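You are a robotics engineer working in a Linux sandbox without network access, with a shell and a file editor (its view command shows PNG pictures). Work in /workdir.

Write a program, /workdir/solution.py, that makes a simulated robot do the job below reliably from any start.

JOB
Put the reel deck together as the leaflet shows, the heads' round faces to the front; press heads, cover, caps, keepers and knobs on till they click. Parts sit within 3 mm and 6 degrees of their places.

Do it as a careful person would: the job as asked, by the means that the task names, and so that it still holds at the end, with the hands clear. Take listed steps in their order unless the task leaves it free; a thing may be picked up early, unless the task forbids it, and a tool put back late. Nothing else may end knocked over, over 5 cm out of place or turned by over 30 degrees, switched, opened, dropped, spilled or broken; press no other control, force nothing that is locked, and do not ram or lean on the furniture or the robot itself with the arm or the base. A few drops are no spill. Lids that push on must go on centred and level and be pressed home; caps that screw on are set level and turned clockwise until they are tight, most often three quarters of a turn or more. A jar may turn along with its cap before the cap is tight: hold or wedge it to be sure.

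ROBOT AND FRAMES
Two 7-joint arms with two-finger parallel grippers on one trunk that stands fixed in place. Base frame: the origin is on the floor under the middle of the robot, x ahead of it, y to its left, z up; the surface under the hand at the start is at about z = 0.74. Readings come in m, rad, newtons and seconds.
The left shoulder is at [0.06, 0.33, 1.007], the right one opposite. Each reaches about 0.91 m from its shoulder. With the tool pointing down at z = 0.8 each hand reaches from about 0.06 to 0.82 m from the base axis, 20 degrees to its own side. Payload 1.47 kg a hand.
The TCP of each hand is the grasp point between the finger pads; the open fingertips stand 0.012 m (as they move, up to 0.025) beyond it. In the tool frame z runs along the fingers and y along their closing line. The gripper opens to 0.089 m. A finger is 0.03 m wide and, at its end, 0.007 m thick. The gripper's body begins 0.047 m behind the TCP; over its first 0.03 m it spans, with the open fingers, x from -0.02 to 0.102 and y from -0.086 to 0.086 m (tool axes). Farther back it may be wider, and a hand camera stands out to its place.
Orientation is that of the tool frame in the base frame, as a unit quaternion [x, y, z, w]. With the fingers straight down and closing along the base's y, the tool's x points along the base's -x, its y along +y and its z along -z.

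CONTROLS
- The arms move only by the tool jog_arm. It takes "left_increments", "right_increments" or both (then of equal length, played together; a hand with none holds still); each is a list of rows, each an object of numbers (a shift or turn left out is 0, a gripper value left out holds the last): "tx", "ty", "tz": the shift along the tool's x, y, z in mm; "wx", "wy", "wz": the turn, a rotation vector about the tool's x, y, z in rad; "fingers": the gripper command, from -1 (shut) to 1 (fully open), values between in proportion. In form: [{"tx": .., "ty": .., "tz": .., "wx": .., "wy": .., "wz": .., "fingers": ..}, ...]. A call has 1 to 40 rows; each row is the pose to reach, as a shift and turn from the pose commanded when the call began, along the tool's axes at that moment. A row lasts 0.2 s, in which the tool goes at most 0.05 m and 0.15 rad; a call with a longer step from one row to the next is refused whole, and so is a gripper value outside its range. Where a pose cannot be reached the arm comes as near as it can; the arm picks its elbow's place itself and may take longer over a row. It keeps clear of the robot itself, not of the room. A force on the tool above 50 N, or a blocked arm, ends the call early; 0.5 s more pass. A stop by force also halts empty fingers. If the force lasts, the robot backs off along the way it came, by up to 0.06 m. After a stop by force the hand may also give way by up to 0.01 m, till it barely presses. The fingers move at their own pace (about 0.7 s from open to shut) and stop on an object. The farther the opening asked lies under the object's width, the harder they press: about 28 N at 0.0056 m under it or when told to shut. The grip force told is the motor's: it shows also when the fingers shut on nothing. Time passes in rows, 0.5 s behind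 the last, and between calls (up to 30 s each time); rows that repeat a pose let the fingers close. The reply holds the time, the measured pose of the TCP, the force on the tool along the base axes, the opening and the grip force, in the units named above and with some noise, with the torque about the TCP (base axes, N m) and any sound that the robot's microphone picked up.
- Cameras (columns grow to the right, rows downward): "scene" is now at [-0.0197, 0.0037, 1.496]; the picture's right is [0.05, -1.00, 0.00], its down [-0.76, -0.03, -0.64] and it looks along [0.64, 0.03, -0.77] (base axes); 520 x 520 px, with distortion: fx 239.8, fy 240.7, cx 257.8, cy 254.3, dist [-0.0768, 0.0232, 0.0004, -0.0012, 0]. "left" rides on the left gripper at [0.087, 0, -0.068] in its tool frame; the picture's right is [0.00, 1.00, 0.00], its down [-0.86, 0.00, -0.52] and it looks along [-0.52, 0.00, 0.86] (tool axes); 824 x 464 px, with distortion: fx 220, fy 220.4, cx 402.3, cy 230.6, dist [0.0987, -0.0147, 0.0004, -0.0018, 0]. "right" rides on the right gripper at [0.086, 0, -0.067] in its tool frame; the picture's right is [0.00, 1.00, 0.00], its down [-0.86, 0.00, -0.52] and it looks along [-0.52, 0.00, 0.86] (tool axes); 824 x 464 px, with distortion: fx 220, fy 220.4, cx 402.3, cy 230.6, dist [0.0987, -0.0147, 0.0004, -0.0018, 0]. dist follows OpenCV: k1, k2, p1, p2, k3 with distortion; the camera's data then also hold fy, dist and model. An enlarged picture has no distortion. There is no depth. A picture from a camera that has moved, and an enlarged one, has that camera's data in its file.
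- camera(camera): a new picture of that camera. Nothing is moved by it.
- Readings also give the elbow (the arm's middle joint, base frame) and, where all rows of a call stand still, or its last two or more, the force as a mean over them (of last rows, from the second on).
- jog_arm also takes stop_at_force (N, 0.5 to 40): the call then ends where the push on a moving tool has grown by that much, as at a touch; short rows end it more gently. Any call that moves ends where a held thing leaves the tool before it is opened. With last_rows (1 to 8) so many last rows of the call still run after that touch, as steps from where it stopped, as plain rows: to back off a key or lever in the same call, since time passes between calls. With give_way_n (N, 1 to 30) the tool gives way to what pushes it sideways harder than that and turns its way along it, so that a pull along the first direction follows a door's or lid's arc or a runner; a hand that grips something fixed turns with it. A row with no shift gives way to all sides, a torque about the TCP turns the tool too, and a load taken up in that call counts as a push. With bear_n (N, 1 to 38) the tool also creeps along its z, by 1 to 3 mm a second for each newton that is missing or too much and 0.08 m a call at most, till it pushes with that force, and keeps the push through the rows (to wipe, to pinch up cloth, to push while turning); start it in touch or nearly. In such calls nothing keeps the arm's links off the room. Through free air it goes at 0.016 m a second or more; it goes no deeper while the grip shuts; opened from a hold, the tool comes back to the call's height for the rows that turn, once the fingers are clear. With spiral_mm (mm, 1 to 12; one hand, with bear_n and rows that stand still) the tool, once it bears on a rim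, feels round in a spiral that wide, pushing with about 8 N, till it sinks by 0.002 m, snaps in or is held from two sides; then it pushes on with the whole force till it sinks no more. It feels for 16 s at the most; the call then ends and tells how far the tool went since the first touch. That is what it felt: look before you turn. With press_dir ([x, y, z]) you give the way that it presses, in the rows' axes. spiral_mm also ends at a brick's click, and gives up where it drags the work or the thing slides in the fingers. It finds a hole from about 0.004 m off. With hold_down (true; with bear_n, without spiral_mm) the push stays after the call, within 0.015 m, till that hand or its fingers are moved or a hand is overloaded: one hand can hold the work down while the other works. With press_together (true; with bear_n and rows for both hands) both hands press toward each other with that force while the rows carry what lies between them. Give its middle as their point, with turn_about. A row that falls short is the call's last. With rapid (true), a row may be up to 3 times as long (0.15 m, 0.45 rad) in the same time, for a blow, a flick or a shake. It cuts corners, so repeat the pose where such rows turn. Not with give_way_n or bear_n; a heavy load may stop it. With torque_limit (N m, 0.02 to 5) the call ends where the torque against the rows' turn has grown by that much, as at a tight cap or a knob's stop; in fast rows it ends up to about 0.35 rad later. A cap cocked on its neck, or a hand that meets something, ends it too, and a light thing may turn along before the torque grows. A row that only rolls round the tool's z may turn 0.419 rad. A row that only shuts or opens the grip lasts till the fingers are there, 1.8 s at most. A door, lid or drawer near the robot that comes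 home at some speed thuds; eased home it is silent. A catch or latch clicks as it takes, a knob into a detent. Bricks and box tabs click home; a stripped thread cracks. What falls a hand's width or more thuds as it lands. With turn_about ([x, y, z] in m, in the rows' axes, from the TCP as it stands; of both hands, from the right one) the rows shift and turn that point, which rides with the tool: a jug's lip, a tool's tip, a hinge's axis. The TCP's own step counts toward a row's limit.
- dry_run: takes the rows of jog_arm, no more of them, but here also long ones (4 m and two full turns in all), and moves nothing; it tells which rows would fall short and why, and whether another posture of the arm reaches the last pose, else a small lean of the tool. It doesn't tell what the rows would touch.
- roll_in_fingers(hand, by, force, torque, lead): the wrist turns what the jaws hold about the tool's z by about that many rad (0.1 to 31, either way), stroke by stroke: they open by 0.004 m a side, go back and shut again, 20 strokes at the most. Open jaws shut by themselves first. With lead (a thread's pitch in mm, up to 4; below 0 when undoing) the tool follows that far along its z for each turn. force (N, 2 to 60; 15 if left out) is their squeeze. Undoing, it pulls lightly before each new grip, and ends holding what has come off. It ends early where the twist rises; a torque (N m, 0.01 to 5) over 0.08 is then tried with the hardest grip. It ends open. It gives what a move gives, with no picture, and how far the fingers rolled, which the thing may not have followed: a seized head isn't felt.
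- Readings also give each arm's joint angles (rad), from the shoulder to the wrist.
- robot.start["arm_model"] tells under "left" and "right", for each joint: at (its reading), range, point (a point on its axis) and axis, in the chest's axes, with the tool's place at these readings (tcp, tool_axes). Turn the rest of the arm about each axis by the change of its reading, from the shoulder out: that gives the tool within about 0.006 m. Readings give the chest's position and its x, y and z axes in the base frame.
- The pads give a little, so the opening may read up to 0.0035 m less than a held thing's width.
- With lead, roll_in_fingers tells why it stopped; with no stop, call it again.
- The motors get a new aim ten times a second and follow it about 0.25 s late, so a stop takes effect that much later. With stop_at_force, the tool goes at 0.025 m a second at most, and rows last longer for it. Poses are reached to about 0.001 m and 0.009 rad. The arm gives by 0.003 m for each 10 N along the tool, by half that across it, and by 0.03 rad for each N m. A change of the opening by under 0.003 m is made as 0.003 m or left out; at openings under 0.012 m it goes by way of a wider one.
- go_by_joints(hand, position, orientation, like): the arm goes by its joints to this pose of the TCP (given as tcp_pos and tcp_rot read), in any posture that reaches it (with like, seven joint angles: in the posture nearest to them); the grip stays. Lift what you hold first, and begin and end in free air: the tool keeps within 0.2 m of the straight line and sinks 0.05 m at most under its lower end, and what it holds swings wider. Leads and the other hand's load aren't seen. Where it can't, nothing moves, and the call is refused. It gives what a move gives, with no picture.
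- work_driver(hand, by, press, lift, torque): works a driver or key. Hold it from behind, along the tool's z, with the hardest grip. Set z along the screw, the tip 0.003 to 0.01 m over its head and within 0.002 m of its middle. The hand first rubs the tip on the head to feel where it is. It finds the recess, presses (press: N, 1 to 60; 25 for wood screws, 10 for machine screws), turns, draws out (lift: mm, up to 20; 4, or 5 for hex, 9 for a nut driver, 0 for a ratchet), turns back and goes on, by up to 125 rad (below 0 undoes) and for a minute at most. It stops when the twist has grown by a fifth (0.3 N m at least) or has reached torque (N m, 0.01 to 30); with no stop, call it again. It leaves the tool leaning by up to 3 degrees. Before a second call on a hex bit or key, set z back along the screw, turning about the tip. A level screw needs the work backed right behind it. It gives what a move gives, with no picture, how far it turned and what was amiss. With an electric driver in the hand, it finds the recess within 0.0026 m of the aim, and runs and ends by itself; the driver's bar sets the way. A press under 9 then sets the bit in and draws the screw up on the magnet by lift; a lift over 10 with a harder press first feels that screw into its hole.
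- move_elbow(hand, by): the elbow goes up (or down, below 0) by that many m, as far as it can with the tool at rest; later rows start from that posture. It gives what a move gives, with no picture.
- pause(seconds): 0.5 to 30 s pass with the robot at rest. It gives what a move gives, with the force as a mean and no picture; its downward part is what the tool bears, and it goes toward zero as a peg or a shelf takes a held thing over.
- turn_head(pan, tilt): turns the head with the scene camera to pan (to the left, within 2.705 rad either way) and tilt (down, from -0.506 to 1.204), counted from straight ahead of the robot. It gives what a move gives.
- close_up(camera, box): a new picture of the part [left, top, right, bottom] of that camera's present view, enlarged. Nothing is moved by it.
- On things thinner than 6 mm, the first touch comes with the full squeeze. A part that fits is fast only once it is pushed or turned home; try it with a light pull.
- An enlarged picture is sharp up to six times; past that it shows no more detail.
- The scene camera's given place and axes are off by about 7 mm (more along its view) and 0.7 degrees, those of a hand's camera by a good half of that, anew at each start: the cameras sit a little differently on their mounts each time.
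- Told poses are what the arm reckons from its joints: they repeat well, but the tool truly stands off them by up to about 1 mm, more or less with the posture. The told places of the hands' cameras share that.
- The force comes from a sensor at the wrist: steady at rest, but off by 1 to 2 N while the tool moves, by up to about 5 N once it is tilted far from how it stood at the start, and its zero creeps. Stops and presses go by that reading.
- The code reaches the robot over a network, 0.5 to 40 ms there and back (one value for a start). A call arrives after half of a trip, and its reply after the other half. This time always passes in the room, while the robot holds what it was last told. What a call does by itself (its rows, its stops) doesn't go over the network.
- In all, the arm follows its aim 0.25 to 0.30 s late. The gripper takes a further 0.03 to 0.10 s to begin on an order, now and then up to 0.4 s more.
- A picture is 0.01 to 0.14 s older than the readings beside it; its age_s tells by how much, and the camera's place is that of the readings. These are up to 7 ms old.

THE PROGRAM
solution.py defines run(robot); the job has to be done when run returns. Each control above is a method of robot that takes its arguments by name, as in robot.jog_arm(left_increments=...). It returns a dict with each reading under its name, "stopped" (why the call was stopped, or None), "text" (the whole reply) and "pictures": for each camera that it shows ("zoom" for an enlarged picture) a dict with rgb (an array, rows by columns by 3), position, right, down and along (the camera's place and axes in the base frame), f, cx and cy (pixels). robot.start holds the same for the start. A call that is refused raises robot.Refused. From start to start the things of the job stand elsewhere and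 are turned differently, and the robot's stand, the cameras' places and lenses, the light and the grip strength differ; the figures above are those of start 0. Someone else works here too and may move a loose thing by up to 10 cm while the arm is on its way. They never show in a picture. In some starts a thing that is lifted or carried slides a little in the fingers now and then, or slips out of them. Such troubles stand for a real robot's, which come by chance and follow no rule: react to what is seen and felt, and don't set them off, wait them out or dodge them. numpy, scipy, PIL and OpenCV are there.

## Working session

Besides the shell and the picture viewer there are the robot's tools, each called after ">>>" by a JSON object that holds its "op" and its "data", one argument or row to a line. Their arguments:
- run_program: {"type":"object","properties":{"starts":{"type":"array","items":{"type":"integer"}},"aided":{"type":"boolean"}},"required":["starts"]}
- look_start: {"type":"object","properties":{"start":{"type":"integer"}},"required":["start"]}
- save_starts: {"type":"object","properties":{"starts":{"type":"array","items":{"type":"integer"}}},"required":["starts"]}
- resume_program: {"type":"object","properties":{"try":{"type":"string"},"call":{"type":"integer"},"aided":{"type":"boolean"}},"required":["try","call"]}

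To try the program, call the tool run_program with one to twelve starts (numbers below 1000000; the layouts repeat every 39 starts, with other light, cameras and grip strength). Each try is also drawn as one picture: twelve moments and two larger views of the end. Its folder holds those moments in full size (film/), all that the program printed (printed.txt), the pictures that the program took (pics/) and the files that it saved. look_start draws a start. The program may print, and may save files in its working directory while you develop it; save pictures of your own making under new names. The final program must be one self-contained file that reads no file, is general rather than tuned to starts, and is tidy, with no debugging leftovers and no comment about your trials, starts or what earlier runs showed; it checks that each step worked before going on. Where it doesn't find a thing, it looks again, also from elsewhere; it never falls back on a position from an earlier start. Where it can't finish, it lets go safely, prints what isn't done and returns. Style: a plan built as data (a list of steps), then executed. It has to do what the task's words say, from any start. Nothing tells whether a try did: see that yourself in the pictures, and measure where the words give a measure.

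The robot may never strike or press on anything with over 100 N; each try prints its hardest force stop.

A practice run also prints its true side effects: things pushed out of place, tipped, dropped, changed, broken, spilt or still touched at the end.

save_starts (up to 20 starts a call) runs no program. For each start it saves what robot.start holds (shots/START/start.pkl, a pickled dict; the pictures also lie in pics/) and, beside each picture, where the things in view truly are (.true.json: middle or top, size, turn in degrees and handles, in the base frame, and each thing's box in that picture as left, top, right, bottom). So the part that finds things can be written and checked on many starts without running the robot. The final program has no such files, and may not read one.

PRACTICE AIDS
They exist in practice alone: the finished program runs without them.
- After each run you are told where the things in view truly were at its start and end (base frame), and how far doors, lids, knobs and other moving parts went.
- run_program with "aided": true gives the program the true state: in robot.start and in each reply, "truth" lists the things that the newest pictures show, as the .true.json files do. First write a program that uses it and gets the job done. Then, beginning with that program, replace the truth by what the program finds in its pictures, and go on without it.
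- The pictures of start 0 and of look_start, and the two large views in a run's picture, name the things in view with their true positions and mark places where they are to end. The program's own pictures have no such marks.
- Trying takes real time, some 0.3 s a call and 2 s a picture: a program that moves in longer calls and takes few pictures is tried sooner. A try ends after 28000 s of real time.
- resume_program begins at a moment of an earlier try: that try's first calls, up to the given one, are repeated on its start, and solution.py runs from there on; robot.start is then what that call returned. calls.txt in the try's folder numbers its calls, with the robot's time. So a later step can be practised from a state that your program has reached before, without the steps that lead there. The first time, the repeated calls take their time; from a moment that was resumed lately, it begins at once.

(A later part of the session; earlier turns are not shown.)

```bash
cd /workdir && cat src/00_head.py src/10_shapes.py src/20_fit.py
```

```text
"""Puts the reel deck together. Lengths are in mm, angles in degrees, poses are 4 x 4 matrices."""
from collections import namedtuple
from contextlib import suppress
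from functools import cache, cached_property, partial
from itertools import product

import cv2
import numpy as np
from scipy.ndimage import maximum_filter1d
from scipy.optimize import least_squares, linear_sum_assignment
from scipy.spatial.transform import Rotation

UP = np.array([0., 0., 1.])


# ---------------------------------------------------------------- poses

def unit(v):
    return v / np.maximum(np.linalg.norm(v, axis=-1, keepdims=True), 1e-12)


def shift(x=0., y=0., z=0.):
    T = np.eye(4)
    T[:3, 3] = x, y, z
    return T


def turn(x=0., y=0., z=0.):
    """The turn by a rotation vector."""
    T = np.eye(4)
    T[:3, :3] = cv2.Rodrigues(np.radians([x, y, z]))[0]
    return T


def placed(T, point):
    """The pose with the axes of T at another point."""
    T = T.copy()
    T[:3, 3] = point
    return T


def moved(T, x):
    """T after a shift x[:3] and a turn x[3:] about its origin, both along the outer axes."""
    return placed(turn(*x[3:6]) @ T, T[:3, 3] + x[:3])


def inv(T):
    return np.linalg.inv(T)


def apply(T, points):
    return np.asarray(points) @ T[:3, :3].T + T[:3, 3]


def turn_of(T):
    return np.degrees(Rotation.from_matrix(T[:3, :3]).as_rotvec())


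def apart(A, B):
    """The distance and the angle between two poses."""
    return np.linalg.norm(A[:3, 3] - B[:3, 3]), np.linalg.norm(turn_of(B @ inv(A)))


def between(A, B, count):
    """Evenly spaced poses from after A up to B."""
    x = np.r_[B[:3, 3] - A[:3, 3], turn_of(B @ inv(A))]
    return [moved(A, x * k / count) for k in range(1, count + 1)]


def around(point, radius):
    return np.asarray(point) + radius * np.r_[np.eye(3), -np.eye(3)]


def angle(a, b):
    return np.degrees(np.arccos(np.clip(unit(a) @ unit(b), -1, 1)))


def swing(a, b):
    """The shortest turn that takes direction a to direction b."""
    return turn(*unit(np.cross(a, b) + 1e-9 * np.cross(a, [0.6, 0.8, 0.1])) * angle(a, b))


def heading(v):
    return np.degrees(np.arctan2(v[1], v[0]))


def tool(yaw, tilt=0., roll=0.):
    """Fingers down, the camera on the side that yaw points to; tilt raises the camera."""
    return turn(z=yaw) @ turn(x=180) @ turn(y=tilt) @ turn(x=roll)


# ---------------------------------------------------------------- shapes

class Shape:
    """Sample points on the edges and faces of a thing, and the convex pieces that it is made of."""
    SIDES = 18

    def __init__(self, *solids):
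        edges, faces, pieces = ([item for solid in solids for item in solid[k]] for k in range(3))
        self.point, self.tangent, self.left, self.right, self.smooth = map(np.array, zip(*edges))
        self.spot, self.normal, self.paint = map(np.array, zip(*faces))
        self.planes = np.array([p + p[:1] * (self.SIDES + 2 - len(p)) for p in pieces])
        self.skin = np.r_[self.point, self.spot]
        self.solids = [np.array([edge[0] for edge in solid[0]]) for solid in solids]
        self.middle = (self.point.min(0) + self.point.max(0)) / 2
        self.radius = np.linalg.norm(self.point - self.middle, axis=1).max()

    def hides(self, points, eye, margin=-0.15):
        """Which points the shape hides from an eye."""
        hidden = np.linalg.norm(np.cross(unit(points - eye), self.middle - eye), axis=1) < self.radius + 2
        n, d = self.planes[..., :3], self.planes[..., 3] + margin
        gap = (d[..., None] - n @ points[hidden].T).astype(np.float32)
        rate = gap - (d - n @ eye)[..., None].astype(np.float32)
        t = gap / np.where(np.abs(rate) < 1e-6, 1e-6, rate)
        enter = np.where(rate <= -1e-6, t, 0).max(1)
        leave = np.where(rate > -1e-6, t, 1).min(1)
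        hidden[hidden] = (np.maximum(enter, 0) < np.minimum(leave, 1)).any(0)
        return hidden

    def seen_edges(self, eye):
        ray = unit(eye - self.point)
        a, b = (ray * self.left).sum(1), (ray * self.right).sum(1)
        index = np.flatnonzero(np.where(self.smooth, (a > 0) != (b > 0), np.maximum(a, b) > 0.03))
        return index[~self.hides(self.point[index], eye)]

    def seen_faces(self, eye):
        index = np.flatnonzero((unit(eye - self.spot) * self.normal).sum(1) > 0.25)
        return index[~self.hides(self.spot[index], eye)]


def spread(length, step):
    n = max(1, int(np.ceil(length / step)))
    return (np.arange(n) + 0.5) / n


def turned(profile, paints, at=(0, 0)):
    """A round solid. The profile (radius, z) runs from the bottom's middle round the outside to the top's."""
    edges, faces, pieces = [], [], []
    origin, profile = np.array([*at, 0.]), np.array(profile, float)
    paints = (paints.split() * len(profile))[:len(profile) - 1]

    def around(n, phase=0.):
        return [np.array([np.cos(a), np.sin(a), 0]) for a in (np.arange(n) + phase) * 2 * np.pi / n]

    normals = unit(np.diff(profile, axis=0)[:, ::-1] * [1, -1])
    for i, (a, b, (out, up)) in enumerate(zip(profile, profile[1:], normals)):
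        length = np.linalg.norm(b - a)
        if i and a[0] > 0:
            smooth = normals[i - 1] @ normals[i] > 0.85 and paints[i - 1] == paints[i]
            edges += [(origin + a[0] * e + a[1] * UP, np.cross(UP, e), normals[i - 1, 0] * e + normals[i - 1, 1] * UP,
                       out * e + up * UP, smooth) for e in around(int(np.clip(3 * a[0], 12, 72)))]
        if length > 1.6:
            for t in spread(length, max(3.5, a[0] / 5, b[0] / 5)):
                r, z = a + t * (b - a)
                faces += [(origin + r * e + z * UP, out * e + up * UP, paints[i])
                          for e in around(int(np.clip(1.6 * r, 6, 30)), t)]
        if b[1] > a[1]:
            pieces.append([[*(out * e + up * UP), (out * e + up * UP) @ origin + 0.985 * out * a[0] + up * a[1]]
                           for e in around(Shape.SIDES)] + [[0, 0, 1, b[1] + 0.1], [0, 0, -1, 0.1 - a[1]]])
        if b[1] > a[1] + 1.6:
            for t in spread(length, 2.5):
                r, z = a + t * (b - a)
                edges += [(origin + r * e + z * UP, out * UP - up * e, out * f + up * UP, out * g + up * UP, True)
                          for e, f, g in zip(around(36), around(36, -0.5), around(36, 0.5))]
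    return edges, faces, pieces


def prism(corners, low, high, paint, step=2.5):
    """A solid on a convex outline that runs anticlockwise; without height, a mark on a top."""
    edges, faces = [], []
    corners = np.c_[corners, np.zeros(len(corners))]
    sides = np.roll(corners, -1, 0) - corners
    outs = unit(np.cross(sides, UP))
    for i, (a, side, out) in enumerate(zip(corners, sides, outs)):
        length = np.linalg.norm(side)
        for t in spread(length, step):
            edges.append((a + t * side + high * UP, side / length, UP, out if high > low else UP, False))
            if high > low:
                edges.append((a + t * side + low * UP, side / length, -UP, out, False))
        if high > low:
            edges += [(a + (low + t * (high - low)) * UP, UP, outs[i - 1], out, outs[i - 1] @ out > 0.6)
                      for t in spread(high - low, step)]
            faces += [(a + s * side + (low + t * (high - low)) * UP, out, paint)
                      for s in spread(length, 1.5 * step) for t in spread(high - low, 1.5 * step)]
    first, size, reach = corners.min(0), np.ptp(corners, axis=0), (outs * corners).sum(1)
    grid = [first + size * [s, t, 0] for s in spread(size[0], 1.5 * step) for t in spread(size[1], 1.5 * step)]
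    for z, out in [(high, UP), (low, -UP)][:2 if high > low else 1]:
        faces += [(p + z * UP, out, paint) for p in grid if (outs @ p < reach - 0.5).all()]
    planes = np.c_[outs, reach].tolist() + [[0, 0, 1, high + 0.1], [0, 0, -1, 0.1 - low]]
    return edges, faces, [planes] if high > low else []


def oblong(length, width, at=(0, 0)):
    return np.array([(-1, -1), (1, -1), (1, 1), (-1, 1)]) * [length / 2, width / 2] + at


# ---------------------------------------------------------------- pictures and fitting

# Relative to the deck's plate: log(red / green), log(blue / green), their spreads, least and most brightness.
PAINTS = {
    'white': (0.03, 0.05, 0.15, 0.15, 0.48, 9), 'black': (0.08, 0, 0.4, 0.35, -9, 0.44),
    'metal': (0.02, 0.06, 0.18, 0.17, 0.36, 9), 'brass': (0.14, -0.65, 0.27, 0.42, 0.3, 9),
    'orange': (0.62, -0.68, 0.24, 0.38, 0.25, 9), 'red': (0.88, 0, 0.26, 0.25, 0.3, 9),
    'blue': (-0.35, 0.5, 0.3, 0.3, 0.15, 9), 'green': (-0.3, 0, 0.17, 0.2, 0.1, 0.75),
    'mat': (0.5, 0.02, 0.17, 0.14, 0.2, 9), 'wood': (0.17, -0.28, 0.13, 0.17, 0.35, 9),
    'hub': (0.05, 0, 0.3, 0.35, -9, 0.62), 'any': (0, 0, 9, 9, -9, 9)}
TURNS = 8


class Picture:
    """A picture without distortion, the pose of its camera, and the colour that the deck's plate has in it."""

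    def __init__(self, rgb, f, centre, pose, white=(200., 200., 200.)):
        self.rgb, self.f, self.centre, self.pose, self.white = rgb, f, np.array(centre), pose, np.float32(white)
        self.tone = cv2.GaussianBlur(np.log(rgb.astype(np.float32) + 16), (0, 0), 0.9)
        self.own, self.hidden_by, self.shrunk = [], [], {}

    def scale(self, point):
        """Pixels to the mm at a point."""
        return self.f / apply(inv(self.pose), point)[2]

    def coarse(self, point, grain):
        """The picture with pixels no finer than `grain` mm at a point."""
        k = min(1., 1.2 ** -round(np.log(grain * self.scale(point)) / np.log(1.2)))
        if k not in self.shrunk:
            rgb = cv2.resize(self.rgb, None, fx=k, fy=k, interpolation=cv2.INTER_AREA)
            self.shrunk[k] = Picture(rgb, k * self.f, k * (self.centre + 0.5) - 0.5, self.pose, self.white)
        self.shrunk[k].pose, self.shrunk[k].hidden_by = self.pose, self.hidden_by
        return self.shrunk[k]

    @cached_property
    def layers(self):
        """Maps from 0 to 1: an edge is near (one for each way that it runs), then each paint shows."""
        gx, gy = (cv2.Sobel(self.tone, -1, *order) / 8 for order in ((1, 0), (0, 1)))
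        slopes = [np.linalg.norm(gx * np.cos(a) + gy * np.sin(a), axis=2) for a in np.arange(TURNS) * np.pi / TURNS]
        layers = []
        for k, slope in enumerate(slopes):
            clear = np.maximum(slope - 1.2 * slopes[k - TURNS // 2] - 0.012, 0)
            layers.append(cv2.GaussianBlur(clear / (clear + 0.03), (0, 0), 0.7))
        colour = self.rgb.astype(np.float32) / self.white
        red, green, blue = np.log(colour + 0.04).transpose(2, 0, 1)
        light, glare = colour.max(2), self.rgb[..., 1] > 249
        for name, (a, b, da, db, dark, bright) in PAINTS.items():
            hue = np.exp(-0.5 * (((red - green - a) / da) ** 2 + ((blue - green - b) / db) ** 2) ** 2)
            layers.append(hue * np.clip(0.5 + 7 * np.minimum(light - dark, bright - light), 0, 1))
            layers[-1][glare] = 0.85 * (name in ('white', 'metal', 'brass'))
        return np.array(layers, np.float32)

    def paint(self, name):
        return self.layers[TURNS + list(PAINTS).index(name)]

    def paints(self, names):
        return np.max([self.paint(name) for name in names], axis=0)

    @staticmethod
    def at(image, pixels):
        u, v = np.clip(np.rint(pixels), 0, np.array(image.shape[1::-1]) - 1).astype(int).T
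        return image[v, u]

    def read(self, image, points):
        return self.at(image, self.project(points))

    def pixels(self, local):
        return local[..., :2] / np.maximum(local[..., 2:], 1) * self.f + self.centre

    def project(self, points):
        return self.pixels(apply(inv(self.pose), points))

    def on_level(self, pixels, z):
        ray = np.c_[(np.reshape(pixels, (-1, 2)) - self.centre) / self.f, np.ones(np.size(pixels) // 2)] @ self.pose[:3, :3].T
        return self.pose[:3, 3] + ray * ((z - self.pose[2, 3]) / ray[:, 2:])

    def shows(self, points, border=3):
        """Which points of the room lie in the picture and behind nothing that is known."""
        uv = self.project(points)
        seen = ((uv > border) & (uv < np.array(self.rgb.shape[1::-1]) - border)).all(1)
        for shape, pose in self.hidden_by:
            back = inv(pose)
            seen[seen] = ~shape.hides(apply(back, points[seen]), apply(back, self.pose[:3, 3]), 0.6)
        return seen

    def behind(self, others, point, radius):
        """Notes which of the (shape, pose) pairs may hide something within a radius of a point."""
        ray = unit(point - self.pose[:3, 3])
        self.hidden_by = self.own + [
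            (shape, pose) for shape, pose in others
            if np.linalg.norm(np.cross(ray, apply(pose, shape.middle) - point)) < shape.radius + radius]
        return self

    def outline(self, shape, pose):
        """The edge samples in view: their numbers, pixels and normals."""
        index = shape.seen_edges(apply(inv(pose), self.pose[:3, 3]))
        index = index[self.shows(apply(pose, shape.point[index]))]
        uv = self.project(apply(pose, shape.point[index]))
        along = self.project(apply(pose, shape.point[index] + 0.1 * shape.tangent[index])) - uv
        return index, uv, unit(along)[:, ::-1] * [1, -1]

    def nearest_edges(self, uv, normal, reach):
        """How far along its normal each sample finds a clear edge, and how clear that is (0 to 1)."""
        steps = np.arange(-np.ceil(reach) - 2, np.ceil(reach) + 3)
        line = uv[:, None] + steps[:, None] * normal[:, None]
        side = normal[:, None, ::-1] * [1, -1]
        rows = [cv2.remap(self.tone, (line + k * side).astype(np.float32), None, cv2.INTER_LINEAR,
                          borderMode=cv2.BORDER_REPLICATE) for k in (-1.5, 0, 1.5)]
        profile = sum(rows) / 3
        slope = np.linalg.norm(profile[:, 2:] - profile[:, :-2], axis=2) / 2
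        skew = np.linalg.norm(rows[2] - rows[0], axis=2)[:, 2:-2] / 3
        a, b, c = slope[:, :-2], slope[:, 1:-1], slope[:, 2:]
        offset = steps[2:-2] + (a - c) / np.minimum(2 * (a - 2 * b + c), -1e-6)
        clear = np.where((b >= a) & (b > c), np.maximum(b - 1.5 * skew - 0.012, 0), 0)
        clear /= clear + 0.04
        best = np.arange(len(uv)), (clear * np.exp(-(offset / reach) ** 2)).argmax(1)
        return np.clip(offset[best], -reach - 1, reach + 1), clear[best]

    def match(self, shape, pose, offsets=np.zeros((1, 3)), samples=70):
        """How well (0 to 1) edges and paints agree with a shape at a pose, for each offset of that pose."""
        edges, _, normal = self.outline(shape, pose)
        faces = shape.seen_faces(apply(inv(pose), self.pose[:3, 3]))
        faces = faces[self.shows(apply(pose, shape.spot[faces]))]
        if len(edges) < 10 or len(faces) < 5:
            return np.zeros(len(offsets))
        ways = np.rint(np.arctan2(normal[:, 1], normal[:, 0]) * TURNS / np.pi).astype(int) % TURNS
        ray, out = unit(pose[:3, 3] - self.pose[:3, 3]), shape.normal[faces] @ pose[:3, :3].T
        mirrors_ground = (shape.paint[faces] == 'metal') & (ray[2] - 2 * (out @ ray) * out[:, 2] < 0)
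        paints = TURNS + np.array([list(PAINTS).index(p) for p in np.where(mirrors_ground, 'any', shape.paint[faces])])
        back, score = inv(self.pose), 1
        offsets = (offsets @ back[:3, :3].T).astype(np.float32)
        for points, layer, power in ((shape.point[edges], ways, 0), (shape.spot[faces], paints, -0.5)):
            keep = np.linspace(0, len(points) - 1, min(samples, len(points))).astype(int)
            local, layer = apply(back @ pose, points[keep]).astype(np.float32), layer[keep]
            uv = np.clip(self.pixels(local + offsets[:, None]) + 0.5, 0, np.array(self.rgb.shape[1::-1]) - 1).astype(int)
            weight = np.bincount(layer)[layer] ** float(power) * np.where(layer == len(self.layers) - 1, 1e-6, 1)
            score = score * (self.layers[layer, uv[..., 1], uv[..., 0]] @ weight / weight.sum())
        return np.sqrt(score)


def search(picture, shape, poses, offsets, keep=1):
    """The best of all poses at all offsets, as (score, pose)."""
    scores = np.array([picture.match(shape, pose, offsets) for pose in poses])
    return [(scores[k].max(), shift(*offsets[scores[k].argmax()]) @ poses[k]) for k in np.argsort(-scores.max(1))[:keep]]


def grid(reach, step):
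    """Level offsets within a reach."""
    x, y = np.meshgrid(*[np.arange(-(reach // step), reach // step + 1) * step] * 2)
    return np.c_[x.ravel(), y.ravel(), 0 * x.ravel()][np.hypot(x, y).ravel() <= reach]


def fit(scene, sigma, reaches):
    """The parameters that lay the shapes' edges on the pictures' edges, and the share of edges found.

    scene(x) lists (picture, camera pose, shape, pose); sigma is the expected size of each parameter."""
    sigma = np.array(sigma, float)
    x, support = np.zeros(len(sigma)), 0.
    for reach in reaches:
        matches, weight = [], []
        for picture, camera, shape, pose in scene(x):
            picture.pose = camera
            index, uv, normal = picture.outline(shape, pose)
            scale = picture.f / np.linalg.norm(pose[:3, 3] - camera[:3, 3])
            offset, clear = picture.nearest_edges(uv, normal, max(1.5, reach * scale)) if len(uv) else ([], [])
            matches.append((index, uv + np.reshape(offset, (-1, 1)) * normal, normal / scale))
            weight.append(clear)
        weight = np.concatenate(weight)
        if len(weight) < 12:
            return x, 0.

        def misses(x):
            return np.concatenate([
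                ((picture.pixels(apply(inv(camera) @ pose, shape.point[index])) - goal) * normal).sum(1)
                for (picture, camera, shape, pose), (index, goal, normal) in zip(scene(x), matches)])

        miss = misses(x)
        J = np.array([(misses(x + 0.01 * e) - miss) / 0.01 for e in np.eye(len(x))]).T
        step = np.zeros(len(x))
        for width in (0.7 * reach, 0.4 * reach, 0.3 * reach, 0.3 * reach):
            w = weight / (1 + ((miss + J @ step) / width) ** 2) ** 2 / (3 * width) ** 2
            step = -np.linalg.solve(J.T @ (w[:, None] * J) + np.diag(sigma ** -2), J.T @ (w * miss) + x / sigma ** 2)
        x = x + step
        support = np.mean(weight * np.exp(-((miss + J @ step) / reach) ** 2))
    for picture, camera, _, _ in scene(x):
        picture.pose = camera
    return x, support


def fit_pose(pictures, shape, pose, reaches=(1.5, 1, 0.6, 0.4, 0.4), sigma=(8, 8, 8, 20, 20, 20)):
    x, support = fit(lambda x: [(p, p.pose, shape, moved(pose, x)) for p in pictures], sigma, reaches)
    return moved(pose, x), support
```

```bash
cd /workdir && cat src/30_parts.py src/40_arm.py
```

```text
# ---------------------------------------------------------------- the kit and the deck

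TABLE, TRAY, DECK_TOP = 740., 749., 795.

# width and zone: across and along the part where it is gripped.
Part = namedtuple('Part', 'name shape height width zone round clicks')


def head(name, paint):
    outline = [(9, -10), (9, 10), (-3, 10), (-7.55, 5.75), (-9, 0), (-7.55, -5.75), (-3, -10)]
    shape = Shape(prism(oblong(7.4, 11.5), 0, 8.1, 'brass'), prism(outline, 8.1, 23.2, 'metal'),
                  prism(outline, 23.2, 28, paint))
    return Part(name, shape, 28, 20, (8, 28), False, True)


def reel(name, paint):
    shape = Shape(turned([(0, 0), (63.4, 0), (63.4, 0.9), (50, 0.9)], paint),
                  turned([(0, 10.1), (63.4, 10.1), (63.4, 11), (46, 11), (22, 11)], f'any any {paint} any'),
                  turned([(22, 11), (16.9, 11), (16.9, 22.7), (16.5, 23), (4.2, 23), (0, 23)], 'any hub hub hub black'))
    return Part(name, shape, 23, 34, (11, 23), True, False)


ERASE, RECORD, PLAY = head('erase head', 'black'), head('record head', 'red'), head('play head', 'blue')
FULL, EMPTY = reel('full reel', 'brass'), reel('empty reel', 'metal')
COVER = Part('head cover', Shape(prism(oblong(30.6, 139.8), 13, 21.7, 'green', 4), *[
    turned([(0, 0), (3.2, 0), (6.4, 0), (6.4, 13), (0, 13)], 'black green green green', (0, y)) for y in (-62, 62)]),
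    22, 32, (13, 22), False, True)
PINCH = Part('pinch roller', Shape(turned(
    [(0, 0), (3.2, 0), (6.6, 0), (13.4, 0), (14, 0.6), (14, 13.4), (13.4, 14), (6.6, 14), (3.2, 14), (0, 14)],
    'black brass black black black black black brass black')), 14, 28, (1, 13), True, False)
GUIDE = Part('guide roller', Shape(turned(
    [(0, 0), (3.2, 0), (10.5, 0), (11, 0.5), (11, 2), (9.4, 3.3), (9.4, 10.7), (11, 12), (11, 13.5), (10.5, 14),
     (3.2, 14), (0, 14)], 'black ' + 'metal ' * 9 + 'black')), 14, 22, (1, 13), True, False)
CAP = Part('roller cap', Shape(turned(
    [(0, 0), (3.2, 0), (7.5, 0), (7.5, 7.9), (7.05, 11.6), (6.15, 12.5), (0, 12.5)], 'any' + ' white' * 5)),
    12.5, 15, (0, 10), True, True)
PLATTER = Part('reel platter', Shape(turned(
    [(0, 0), (4.2, 0), (25.4, 0), (26, 0.6), (26, 10.2), (25.3, 11), (24.6, 11), (24.6, 12), (4.2, 12), (0, 12)],
    'any metal metal metal metal metal black black any')), 12, 52, (1, 10), True, False)
KEEPER = Part('reel keeper', Shape(turned(
    [(0, 0), (4.2, 0), (11, 0), (11, 11.9), (9.1, 17.8), (8, 19), (0, 19)], 'any' + ' orange' * 5)),
    19, 22, (0, 13), True, True)
KNOB = Part('black knob', Shape(turned(
    [(0, 0), (3.2, 0), (11.5, 0), (11.5, 10.6), (10.7, 17.5), (9.5, 18.8), (8.55, 19), (0, 19)],
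    'black ' * 6 + 'metal')), 19, 23, (0, 13), True, True)
KIT = (ERASE, RECORD, PLAY, COVER, PINCH, GUIDE, CAP, PLATTER, FULL, EMPTY, KEEPER, KNOB)
HEAD_FLATS = (0, 47, 90, 180, 270, 313)
HEADS, REELS, REVERSIBLE = (ERASE, RECORD, PLAY), (FULL, EMPTY), (PINCH, GUIDE)


def post(at, radius, height, base, base_height, paint):
    nose = 0.35 * radius
    return [turned([(0, 0), (base, 0), (base, base_height), (0, base_height)], paint, at),
            turned([(0, base_height), (radius, base_height), (radius, height - nose), (radius - nose, height),
                    (0, height)], 'metal', at)]


def bare_deck():
    """The deck about the middle of its plate; x runs to its back and y to its left."""
    solids = [prism(oblong(215, 292.7), 0, 0, 'white', 4), *post((-82, -88), 3, 35, 6, 12, 'brass'),
              turned([(0, 0), (3, 0), (3, 25.4), (2.4, 26), (0, 26)], 'metal', (-63, -88))]
    for y, paint in ((36, 'black'), (0, 'red'), (-36, 'blue')):
        solids += [prism(oblong(5.85, 20.75, (-73.5, y)), 0, 0, paint),
                   prism(oblong(17.7, 20.7, (-57, y)), 0, 8.7, 'black'),
                   prism(oblong(8.8, 12.75, (-57, y)), 8.7, 8.7, 'any')]
    for side, knob in ((1, 124), (-1, -129)):
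        solids += [*post((43, 75 * side), 4, 50, 9, 2, 'brass'), *post((-44, 124 * side), 3, 35, 6, 12, 'brass'),
                   *post((-57, 62 * side), 3, 30, 6, 18, 'metal'),
                   turned([(0, 3), (3, 3), (3, 14), (2, 15), (0, 15)], 'metal', (-89, knob))]
    return Shape(*solids)


DECK = bare_deck()
LEAFLET = Shape(prism(oblong(306, 408, (153, 0)), -1, 0, 'white', 16))
CASE = Shape(prism(oblong(220, 300), TABLE - DECK_TOP, -1.5, 'green', 8), prism(oblong(215, 292.7), -1.5, 0, 'white', 8))

# seat: where the part's foot ends, on the deck; entry: the height at which it meets its pin or socket.
Step = namedtuple('Step', 'part seat entry')
PLAN = [
    Step(ERASE, (-57, 36, 0.7), 8.7), Step(RECORD, (-57, 0, 0.7), 8.7), Step(PLAY, (-57, -36, 0.7), 8.7),
    Step(COVER, (-57, 0, 19.4), 30),
    Step(PINCH, (-82, -88, 12.3), 35), Step(GUIDE, (-44, 124, 12.3), 35), Step(GUIDE, (-44, -124, 12.3), 35),
    Step(CAP, (-82, -88, 26.8), 35), Step(CAP, (-44, 124, 26.8), 35), Step(CAP, (-44, -124, 26.8), 35),
    Step(PLATTER, (43, 75, 1.8), 50), Step(PLATTER, (43, -75, 1.8), 50),
    Step(FULL, (43, 75, 14), 50), Step(EMPTY, (43, -75, 14), 50),
    Step(KEEPER, (43, 75, 38), 50), Step(KEEPER, (43, -75, 38), 50),
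    Step(KNOB, (-89, 124, 3.2), 15), Step(KNOB, (-89, -129, 3.2), 15),
]


# ---------------------------------------------------------------- the robot

def fingertip(width):
    """How far the fingertips stand beyond the TCP at an opening."""
    return np.sqrt(55 ** 2 - (width / 2 - 8.9) ** 2) - 30


def fingers(width):
    tip = fingertip(width)
    return Shape(*[solid for side in (1, -1) for solid in (
        prism(oblong(30.6, 6.6, (0, side * (width / 2 + 3.3))), tip - 40, tip, 'black', 3),
        prism(oblong(18, 6, (0, side * (width / 2 + 9.3))), tip - 40, tip - 8.5, 'black', 3))])


class Chain:
    """Forward and inverse kinematics of one arm, for many poses at once."""
    LEVER = 300.

    def __init__(self, model, chest):
        self.at = np.array(model['at'])
        self.low, self.high = np.array(model['range']).T
        self.point = apply(chest, 1000 * np.array(model['point']))
        self.axis = unit(np.array(model['axis'])) @ chest[:3, :3].T
        self.tcp = apply(chest, 1000 * np.array(model['tcp']))
        self.frame = chest[:3, :3] @ Rotation.from_matrix(np.array(model['tool_axes']).T).as_matrix()
        self.cross = np.array([np.cross(np.eye(3), a) for a in self.axis])

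    def forward(self, q):
        """The tool's poses, and the joints' places and axes."""
        R, t = np.tile(np.eye(3), (len(q), 1, 1)), np.zeros((len(q), 3))
        points, axes = np.zeros((2, len(q), 7, 3))
        for j, K in enumerate(self.cross):
            points[:, j], axes[:, j] = R @ self.point[j] + t, R @ self.axis[j]
            a = (q[:, j] - self.at[j])[:, None, None]
            R = R @ (np.eye(3) + np.sin(a) * K + (1 - np.cos(a)) * (K @ K))
            t = points[:, j] - R @ self.point[j]
        T = np.tile(np.eye(4), (len(q), 1, 1))
        T[:, :3, :3], T[:, :3, 3] = R @ self.frame, R @ self.tcp + t
        return T, points, axes

    def error(self, goals, T):
        twist = Rotation.from_matrix(goals[:, :3, :3] @ T[:, :3, :3].transpose(0, 2, 1))
        return np.c_[(goals - T)[:, :3, 3] / self.LEVER, twist.as_rotvec()]

    def refine(self, goals, q, steps=30):
        """Joint angles near q that reach the goals, and by how much they miss them."""
        q = np.array(np.broadcast_to(q, (len(goals), 7)))
        for i in range(steps):
            T, points, axes = self.forward(q)
            J = np.concatenate([np.cross(axes, T[:, None, :3, 3] - points) / self.LEVER, axes], 2)
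            pull = -q * [0, 0, 0.25, 0, 0.04, 0, 0]
            pull += 0.5 * (np.maximum(self.low + 0.3 - q, 0) - np.maximum(q - self.high + 0.3, 0))
            pull *= i < steps - 5
            rest = self.error(goals, T) - (pull[:, None] @ J)[:, 0]
            dq = pull + (J @ np.linalg.solve(J.transpose(0, 2, 1) @ J + 3e-3 * np.eye(6), rest[..., None]))[..., 0]
            dq /= np.maximum(1, np.abs(dq).max(1, keepdims=True) / 0.4)
            q = np.clip(q + dq, self.low + 0.03, self.high - 0.03)
        return q, self.LEVER * np.linalg.norm(self.error(goals, self.forward(q)[0]), axis=1)

    def strain(self, q, miss):
        """How awkward a posture is: a stretched or swung elbow, a joint near its stop, a straight wrist."""
        room, swung, bent = np.minimum(q - self.low, self.high - q).min(1), np.abs(q[:, 2]), q[:, 3]
        cost = 0.6 * swung + 0.15 * np.abs(q[:, 4]) + 2 * np.maximum(0.35 - np.abs(q[:, 5]), 0)
        cost += 4 * np.maximum(0.45 - room, 0) + 3 * np.maximum(1 - bent, 0)
        cost += 15 * (np.maximum(0.15 - room, 0) + np.maximum(0.65 - bent, 0) + np.maximum(swung - 1.1, 0))
        return np.where((miss < 0.5) & (bent > 0.45), cost, np.inf)

    def solve(self, goals):
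        """The easiest posture for each goal, and its strain (infinite when out of reach)."""
        goals = np.reshape(goals, (-1, 4, 4))
        wrist = goals[:, :3, 3] - 150 * goals[:, :3, 2] - self.point[0]
        found = []
        for bend in (1.1, -0.5):
            q = np.tile([0, 0.3, 0, 1.7, 0, bend, 0], (len(goals), 1))
            q[:, 0] = np.arctan2(wrist[:, 1], wrist[:, 0]) * np.sign(self.axis[0, 2])
            T, _, axes = self.forward(q)
            a, b = T[:, :3, 2], goals[:, :3, 2]
            x = T[:, :3, 0] - (a + b) * ((T[:, :3, 0] * b).sum(1) / (1.001 + (a * b).sum(1)))[:, None]
            roll = np.arctan2((np.cross(x, goals[:, :3, 0]) * b).sum(1), (x * goals[:, :3, 0]).sum(1))
            q[:, 6] = roll * np.sign((axes[:, 6] * a).sum(1))
            q, miss = self.refine(goals, q)
            found.append((q, self.strain(q, miss)))
        (first, one), (second, other) = found
        return np.where((one <= other)[:, None], first, second), np.minimum(one, other)


class Camera:
    """Takes enlarged pictures; `fix` is the camera's true pose in its told one."""

    def __init__(self, rig, name):
        self.rig, self.name, self.fix, self.calibrated = rig, name, np.eye(4), False
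        self.lens = rig.robot.start['pictures'].get(name) or rig.robot.camera(camera=name)['pictures'][name]
        self.size = np.array(self.lens['rgb'].shape[1::-1])
        self.white = (200, 200, 200)

    @staticmethod
    def told(shot):
        T = shift(*1000 * np.array(shot['position']))
        T[:3, :3] = Rotation.from_matrix(np.c_[shot['right'], shot['down'], shot['along']]).as_matrix()
        return T

    def take(self, told, points):
        """A picture just wide enough for the points, from a camera told to be at a pose."""
        lens, local = self.lens, apply(inv(told @ self.fix), points)
        local[:, 2] = np.maximum(local[:, 2], 0.4 * np.linalg.norm(local[:, :2], axis=1))
        K = np.array([[lens['f'], 0, lens['cx']], [0, lens.get('fy', lens['f']), lens['cy']], [0, 0, 1]])
        uv = cv2.projectPoints(local, np.zeros(3), np.zeros(3), K, np.array(lens.get('dist', [0] * 5), float))[0][:, 0]
        uv = np.clip(uv, 0, self.size)
        half = self.size / 2 * np.clip((np.ptp(uv, axis=0) / self.size).max(), 1 / 6, 0.9)
        middle = np.clip((uv.min(0) + uv.max(0)) / 2, half, self.size - half)
        box = [int(round(v)) for v in (*middle - half, *middle + half)]
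        shot = self.rig.call('close_up', camera=self.name, box=box)['pictures']['zoom']
        picture = Picture(shot['rgb'], shot['f'], (shot['cx'], shot['cy']), self.told(shot) @ self.fix, self.white)
        picture.told, picture.camera = self.told(shot), self
        return picture


class Setback(Exception):
    """Something didn't go as planned."""


class Arm:
    """One arm with its gripper and its camera; `deck` is where this arm finds the deck."""
    GIVE = 0.63

    def __init__(self, rig, side):
        self.rig, self.side, self.sign = rig, side, 1 if side == 'left' else -1
        chest = shift(*1000 * np.array(rig.state['chest position']))
        chest[:3, :3] = np.array(rig.state['chest axes']).T
        self.chain = Chain(rig.state['arm_model'][side], chest)
        self.camera = Camera(rig, side)
        self.mount = inv(self.pose) @ Camera.told(self.camera.lens)
        self.home, self.aim, self.deck = placed(tool(0), [300, 550 * self.sign, 1050]), self.pose, None

    def reading(self, name):
        return np.array(self.rig.state[f'{self.side}_{name}'], float)

    @property
    def pose(self):
        T = shift(*1000 * self.reading('tcp_pos'))
        T[:3, :3] = Rotation.from_quat(self.reading('tcp_rot')).as_matrix()
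        return T

    @property
    def joints(self):
        return self.reading('joint angles')

    @property
    def width(self):
        return 1000 * float(self.reading('width'))

    @property
    def parked(self):
        return apart(self.pose, self.home)[0] < 20

    def ease(self, goals, relief):
        """The strain of each goal; infinite where the arm gets there only just, or with its wrist too low."""
        q, strain = self.chain.solve(goals)
        wrist = self.chain.forward(q)[1][:, 5, None] + around((0, 0, 0), 60)
        return np.where((strain < 2.5) & (wrist[..., 2] > relief.at(wrist)).all(1), strain, np.inf)

    def is_at(self, goal, tolerance=1.5):
        return max(apart(self.pose, goal)) < tolerance

    def command(self, control, goal, **arguments):
        """Orders a move and keeps track of the pose commanded; tells why the move was stopped, if it was."""
        stopped = self.rig.call(control, **arguments)['stopped']
        self.aim = goal if self.is_at(goal, 3) and not stopped else self.pose
        return stopped

    def jog(self, *path, step=45., rest=0, width=None, **options):
        """Moves straight from pose to pose; tells whether a force stopped it."""
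        poses = [self.aim]
        for goal in path:
            far, turned_by = apart(poses[-1], goal)
            poses += between(poses[-1], goal, int(max(1, np.ceil(far / step), np.ceil(turned_by / 7.5))))
        poses = (poses[1:] or poses) + poses[-1:] * rest
        for some in np.array_split(poses, 1 + len(poses) // (40 if options else 23)):
            rows = [dict(zip(('tx', 'ty', 'tz', 'wx', 'wy', 'wz'), np.r_[T[:3, 3], np.radians(turn_of(T))].tolist()))
                    for T in inv(self.aim) @ some]
            if width is not None:
                rows[0]['fingers'] = float(np.clip(width / 44.45 - 1, -1, 1))
            stopped = self.command('jog_arm', some[-1], **{f'{self.side}_increments': rows}, **options)
            if stopped and not options:
                raise Setback(stopped)
            if stopped:
                return True
        return False

    def reach(self, goal):
        """Moves to a pose, and corrects till it is reached closely."""
        for _ in range(3):
            self.jog(goal, rest=1)
            if self.is_at(goal, 0.9):
                return
            self.aim = self.pose
        if not self.is_at(goal, 2.5):
            raise Setback(f'the {self.side} hand does not get to its place')

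    def feel_to(self, goal, force, step=1.5):
        """Moves slowly to a pose; tells whether it touched something on the way."""
        start, way = self.aim, unit((goal - self.aim)[:3, 3])
        touched = self.jog(goal, step=step, rest=1, stop_at_force=force)
        if touched:
            self.aim = shift(*way * (way @ (self.pose - start)[:3, 3])) @ start
        return touched

    def press(self, force, **options):
        """Bears straight down. The arm gives under the load, so that the pose commanded stays below the true one."""
        if not self.jog(rest=4, bear_n=force, press_dir=(-self.aim[2, :3]).tolist(), **options):
            self.aim = shift(z=-self.GIVE * max(self.reading('force')[2], 0)) @ self.pose

    def swing_to(self, joints, legs=1):
        """Goes by the joints to a posture; in more and shorter legs where the robot finds no way."""
        for posture in np.linspace(self.joints, joints, legs + 1)[1:]:
            goal = self.chain.forward(posture[None])[0][0]
            try:
                stopped = self.command('go_by_joints', goal, hand=self.side, like=posture.tolist(),
                                       position=(goal[:3, 3] / 1000).tolist(),
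                                       orientation=Rotation.from_matrix(goal[:3, :3]).as_quat().tolist())
            except Setback:
                if legs > 3:
                    raise
                return self.swing_to(joints, legs + 1)
            if stopped:
                raise Setback(stopped)

    def look(self, points):
        self.jog()
        picture = self.camera.take(self.pose @ self.mount, points)
        picture.hand = picture.told @ inv(self.mount)
        picture.hidden_by = picture.own = [(fingers(self.width), picture.hand)]
        return picture

    def facing(self, point, distance, axes):
        """The tool's pose with these axes from which its camera sees a point well clear of the fingers."""
        eye = self.mount @ self.camera.fix @ turn(x=10) @ shift(z=distance)
        return placed(axes, point - axes[:3, :3] @ eye[:3, 3])


class Rig:
    """The robot, with its latest readings and the number of clicks that it has heard."""

    def __init__(self, robot):
        self.robot, self.state, self.clicks = robot, dict(robot.start), 0
        self.arms = [Arm(self, side) for side in ('left', 'right')]
        self.scene = Camera(self, 'scene')

    def call(self, control, **arguments):
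        try:
            reply = getattr(self.robot, control)(**arguments)
        except self.robot.Refused as refusal:
            raise Setback(f'{control} was refused: {refusal}') from refusal
        self.state.update(reply)
        self.clicks += any(line.startswith('heard') and ('snap' in line or 'click' in line)
                           for line in reply['text'].splitlines())
        return reply
```

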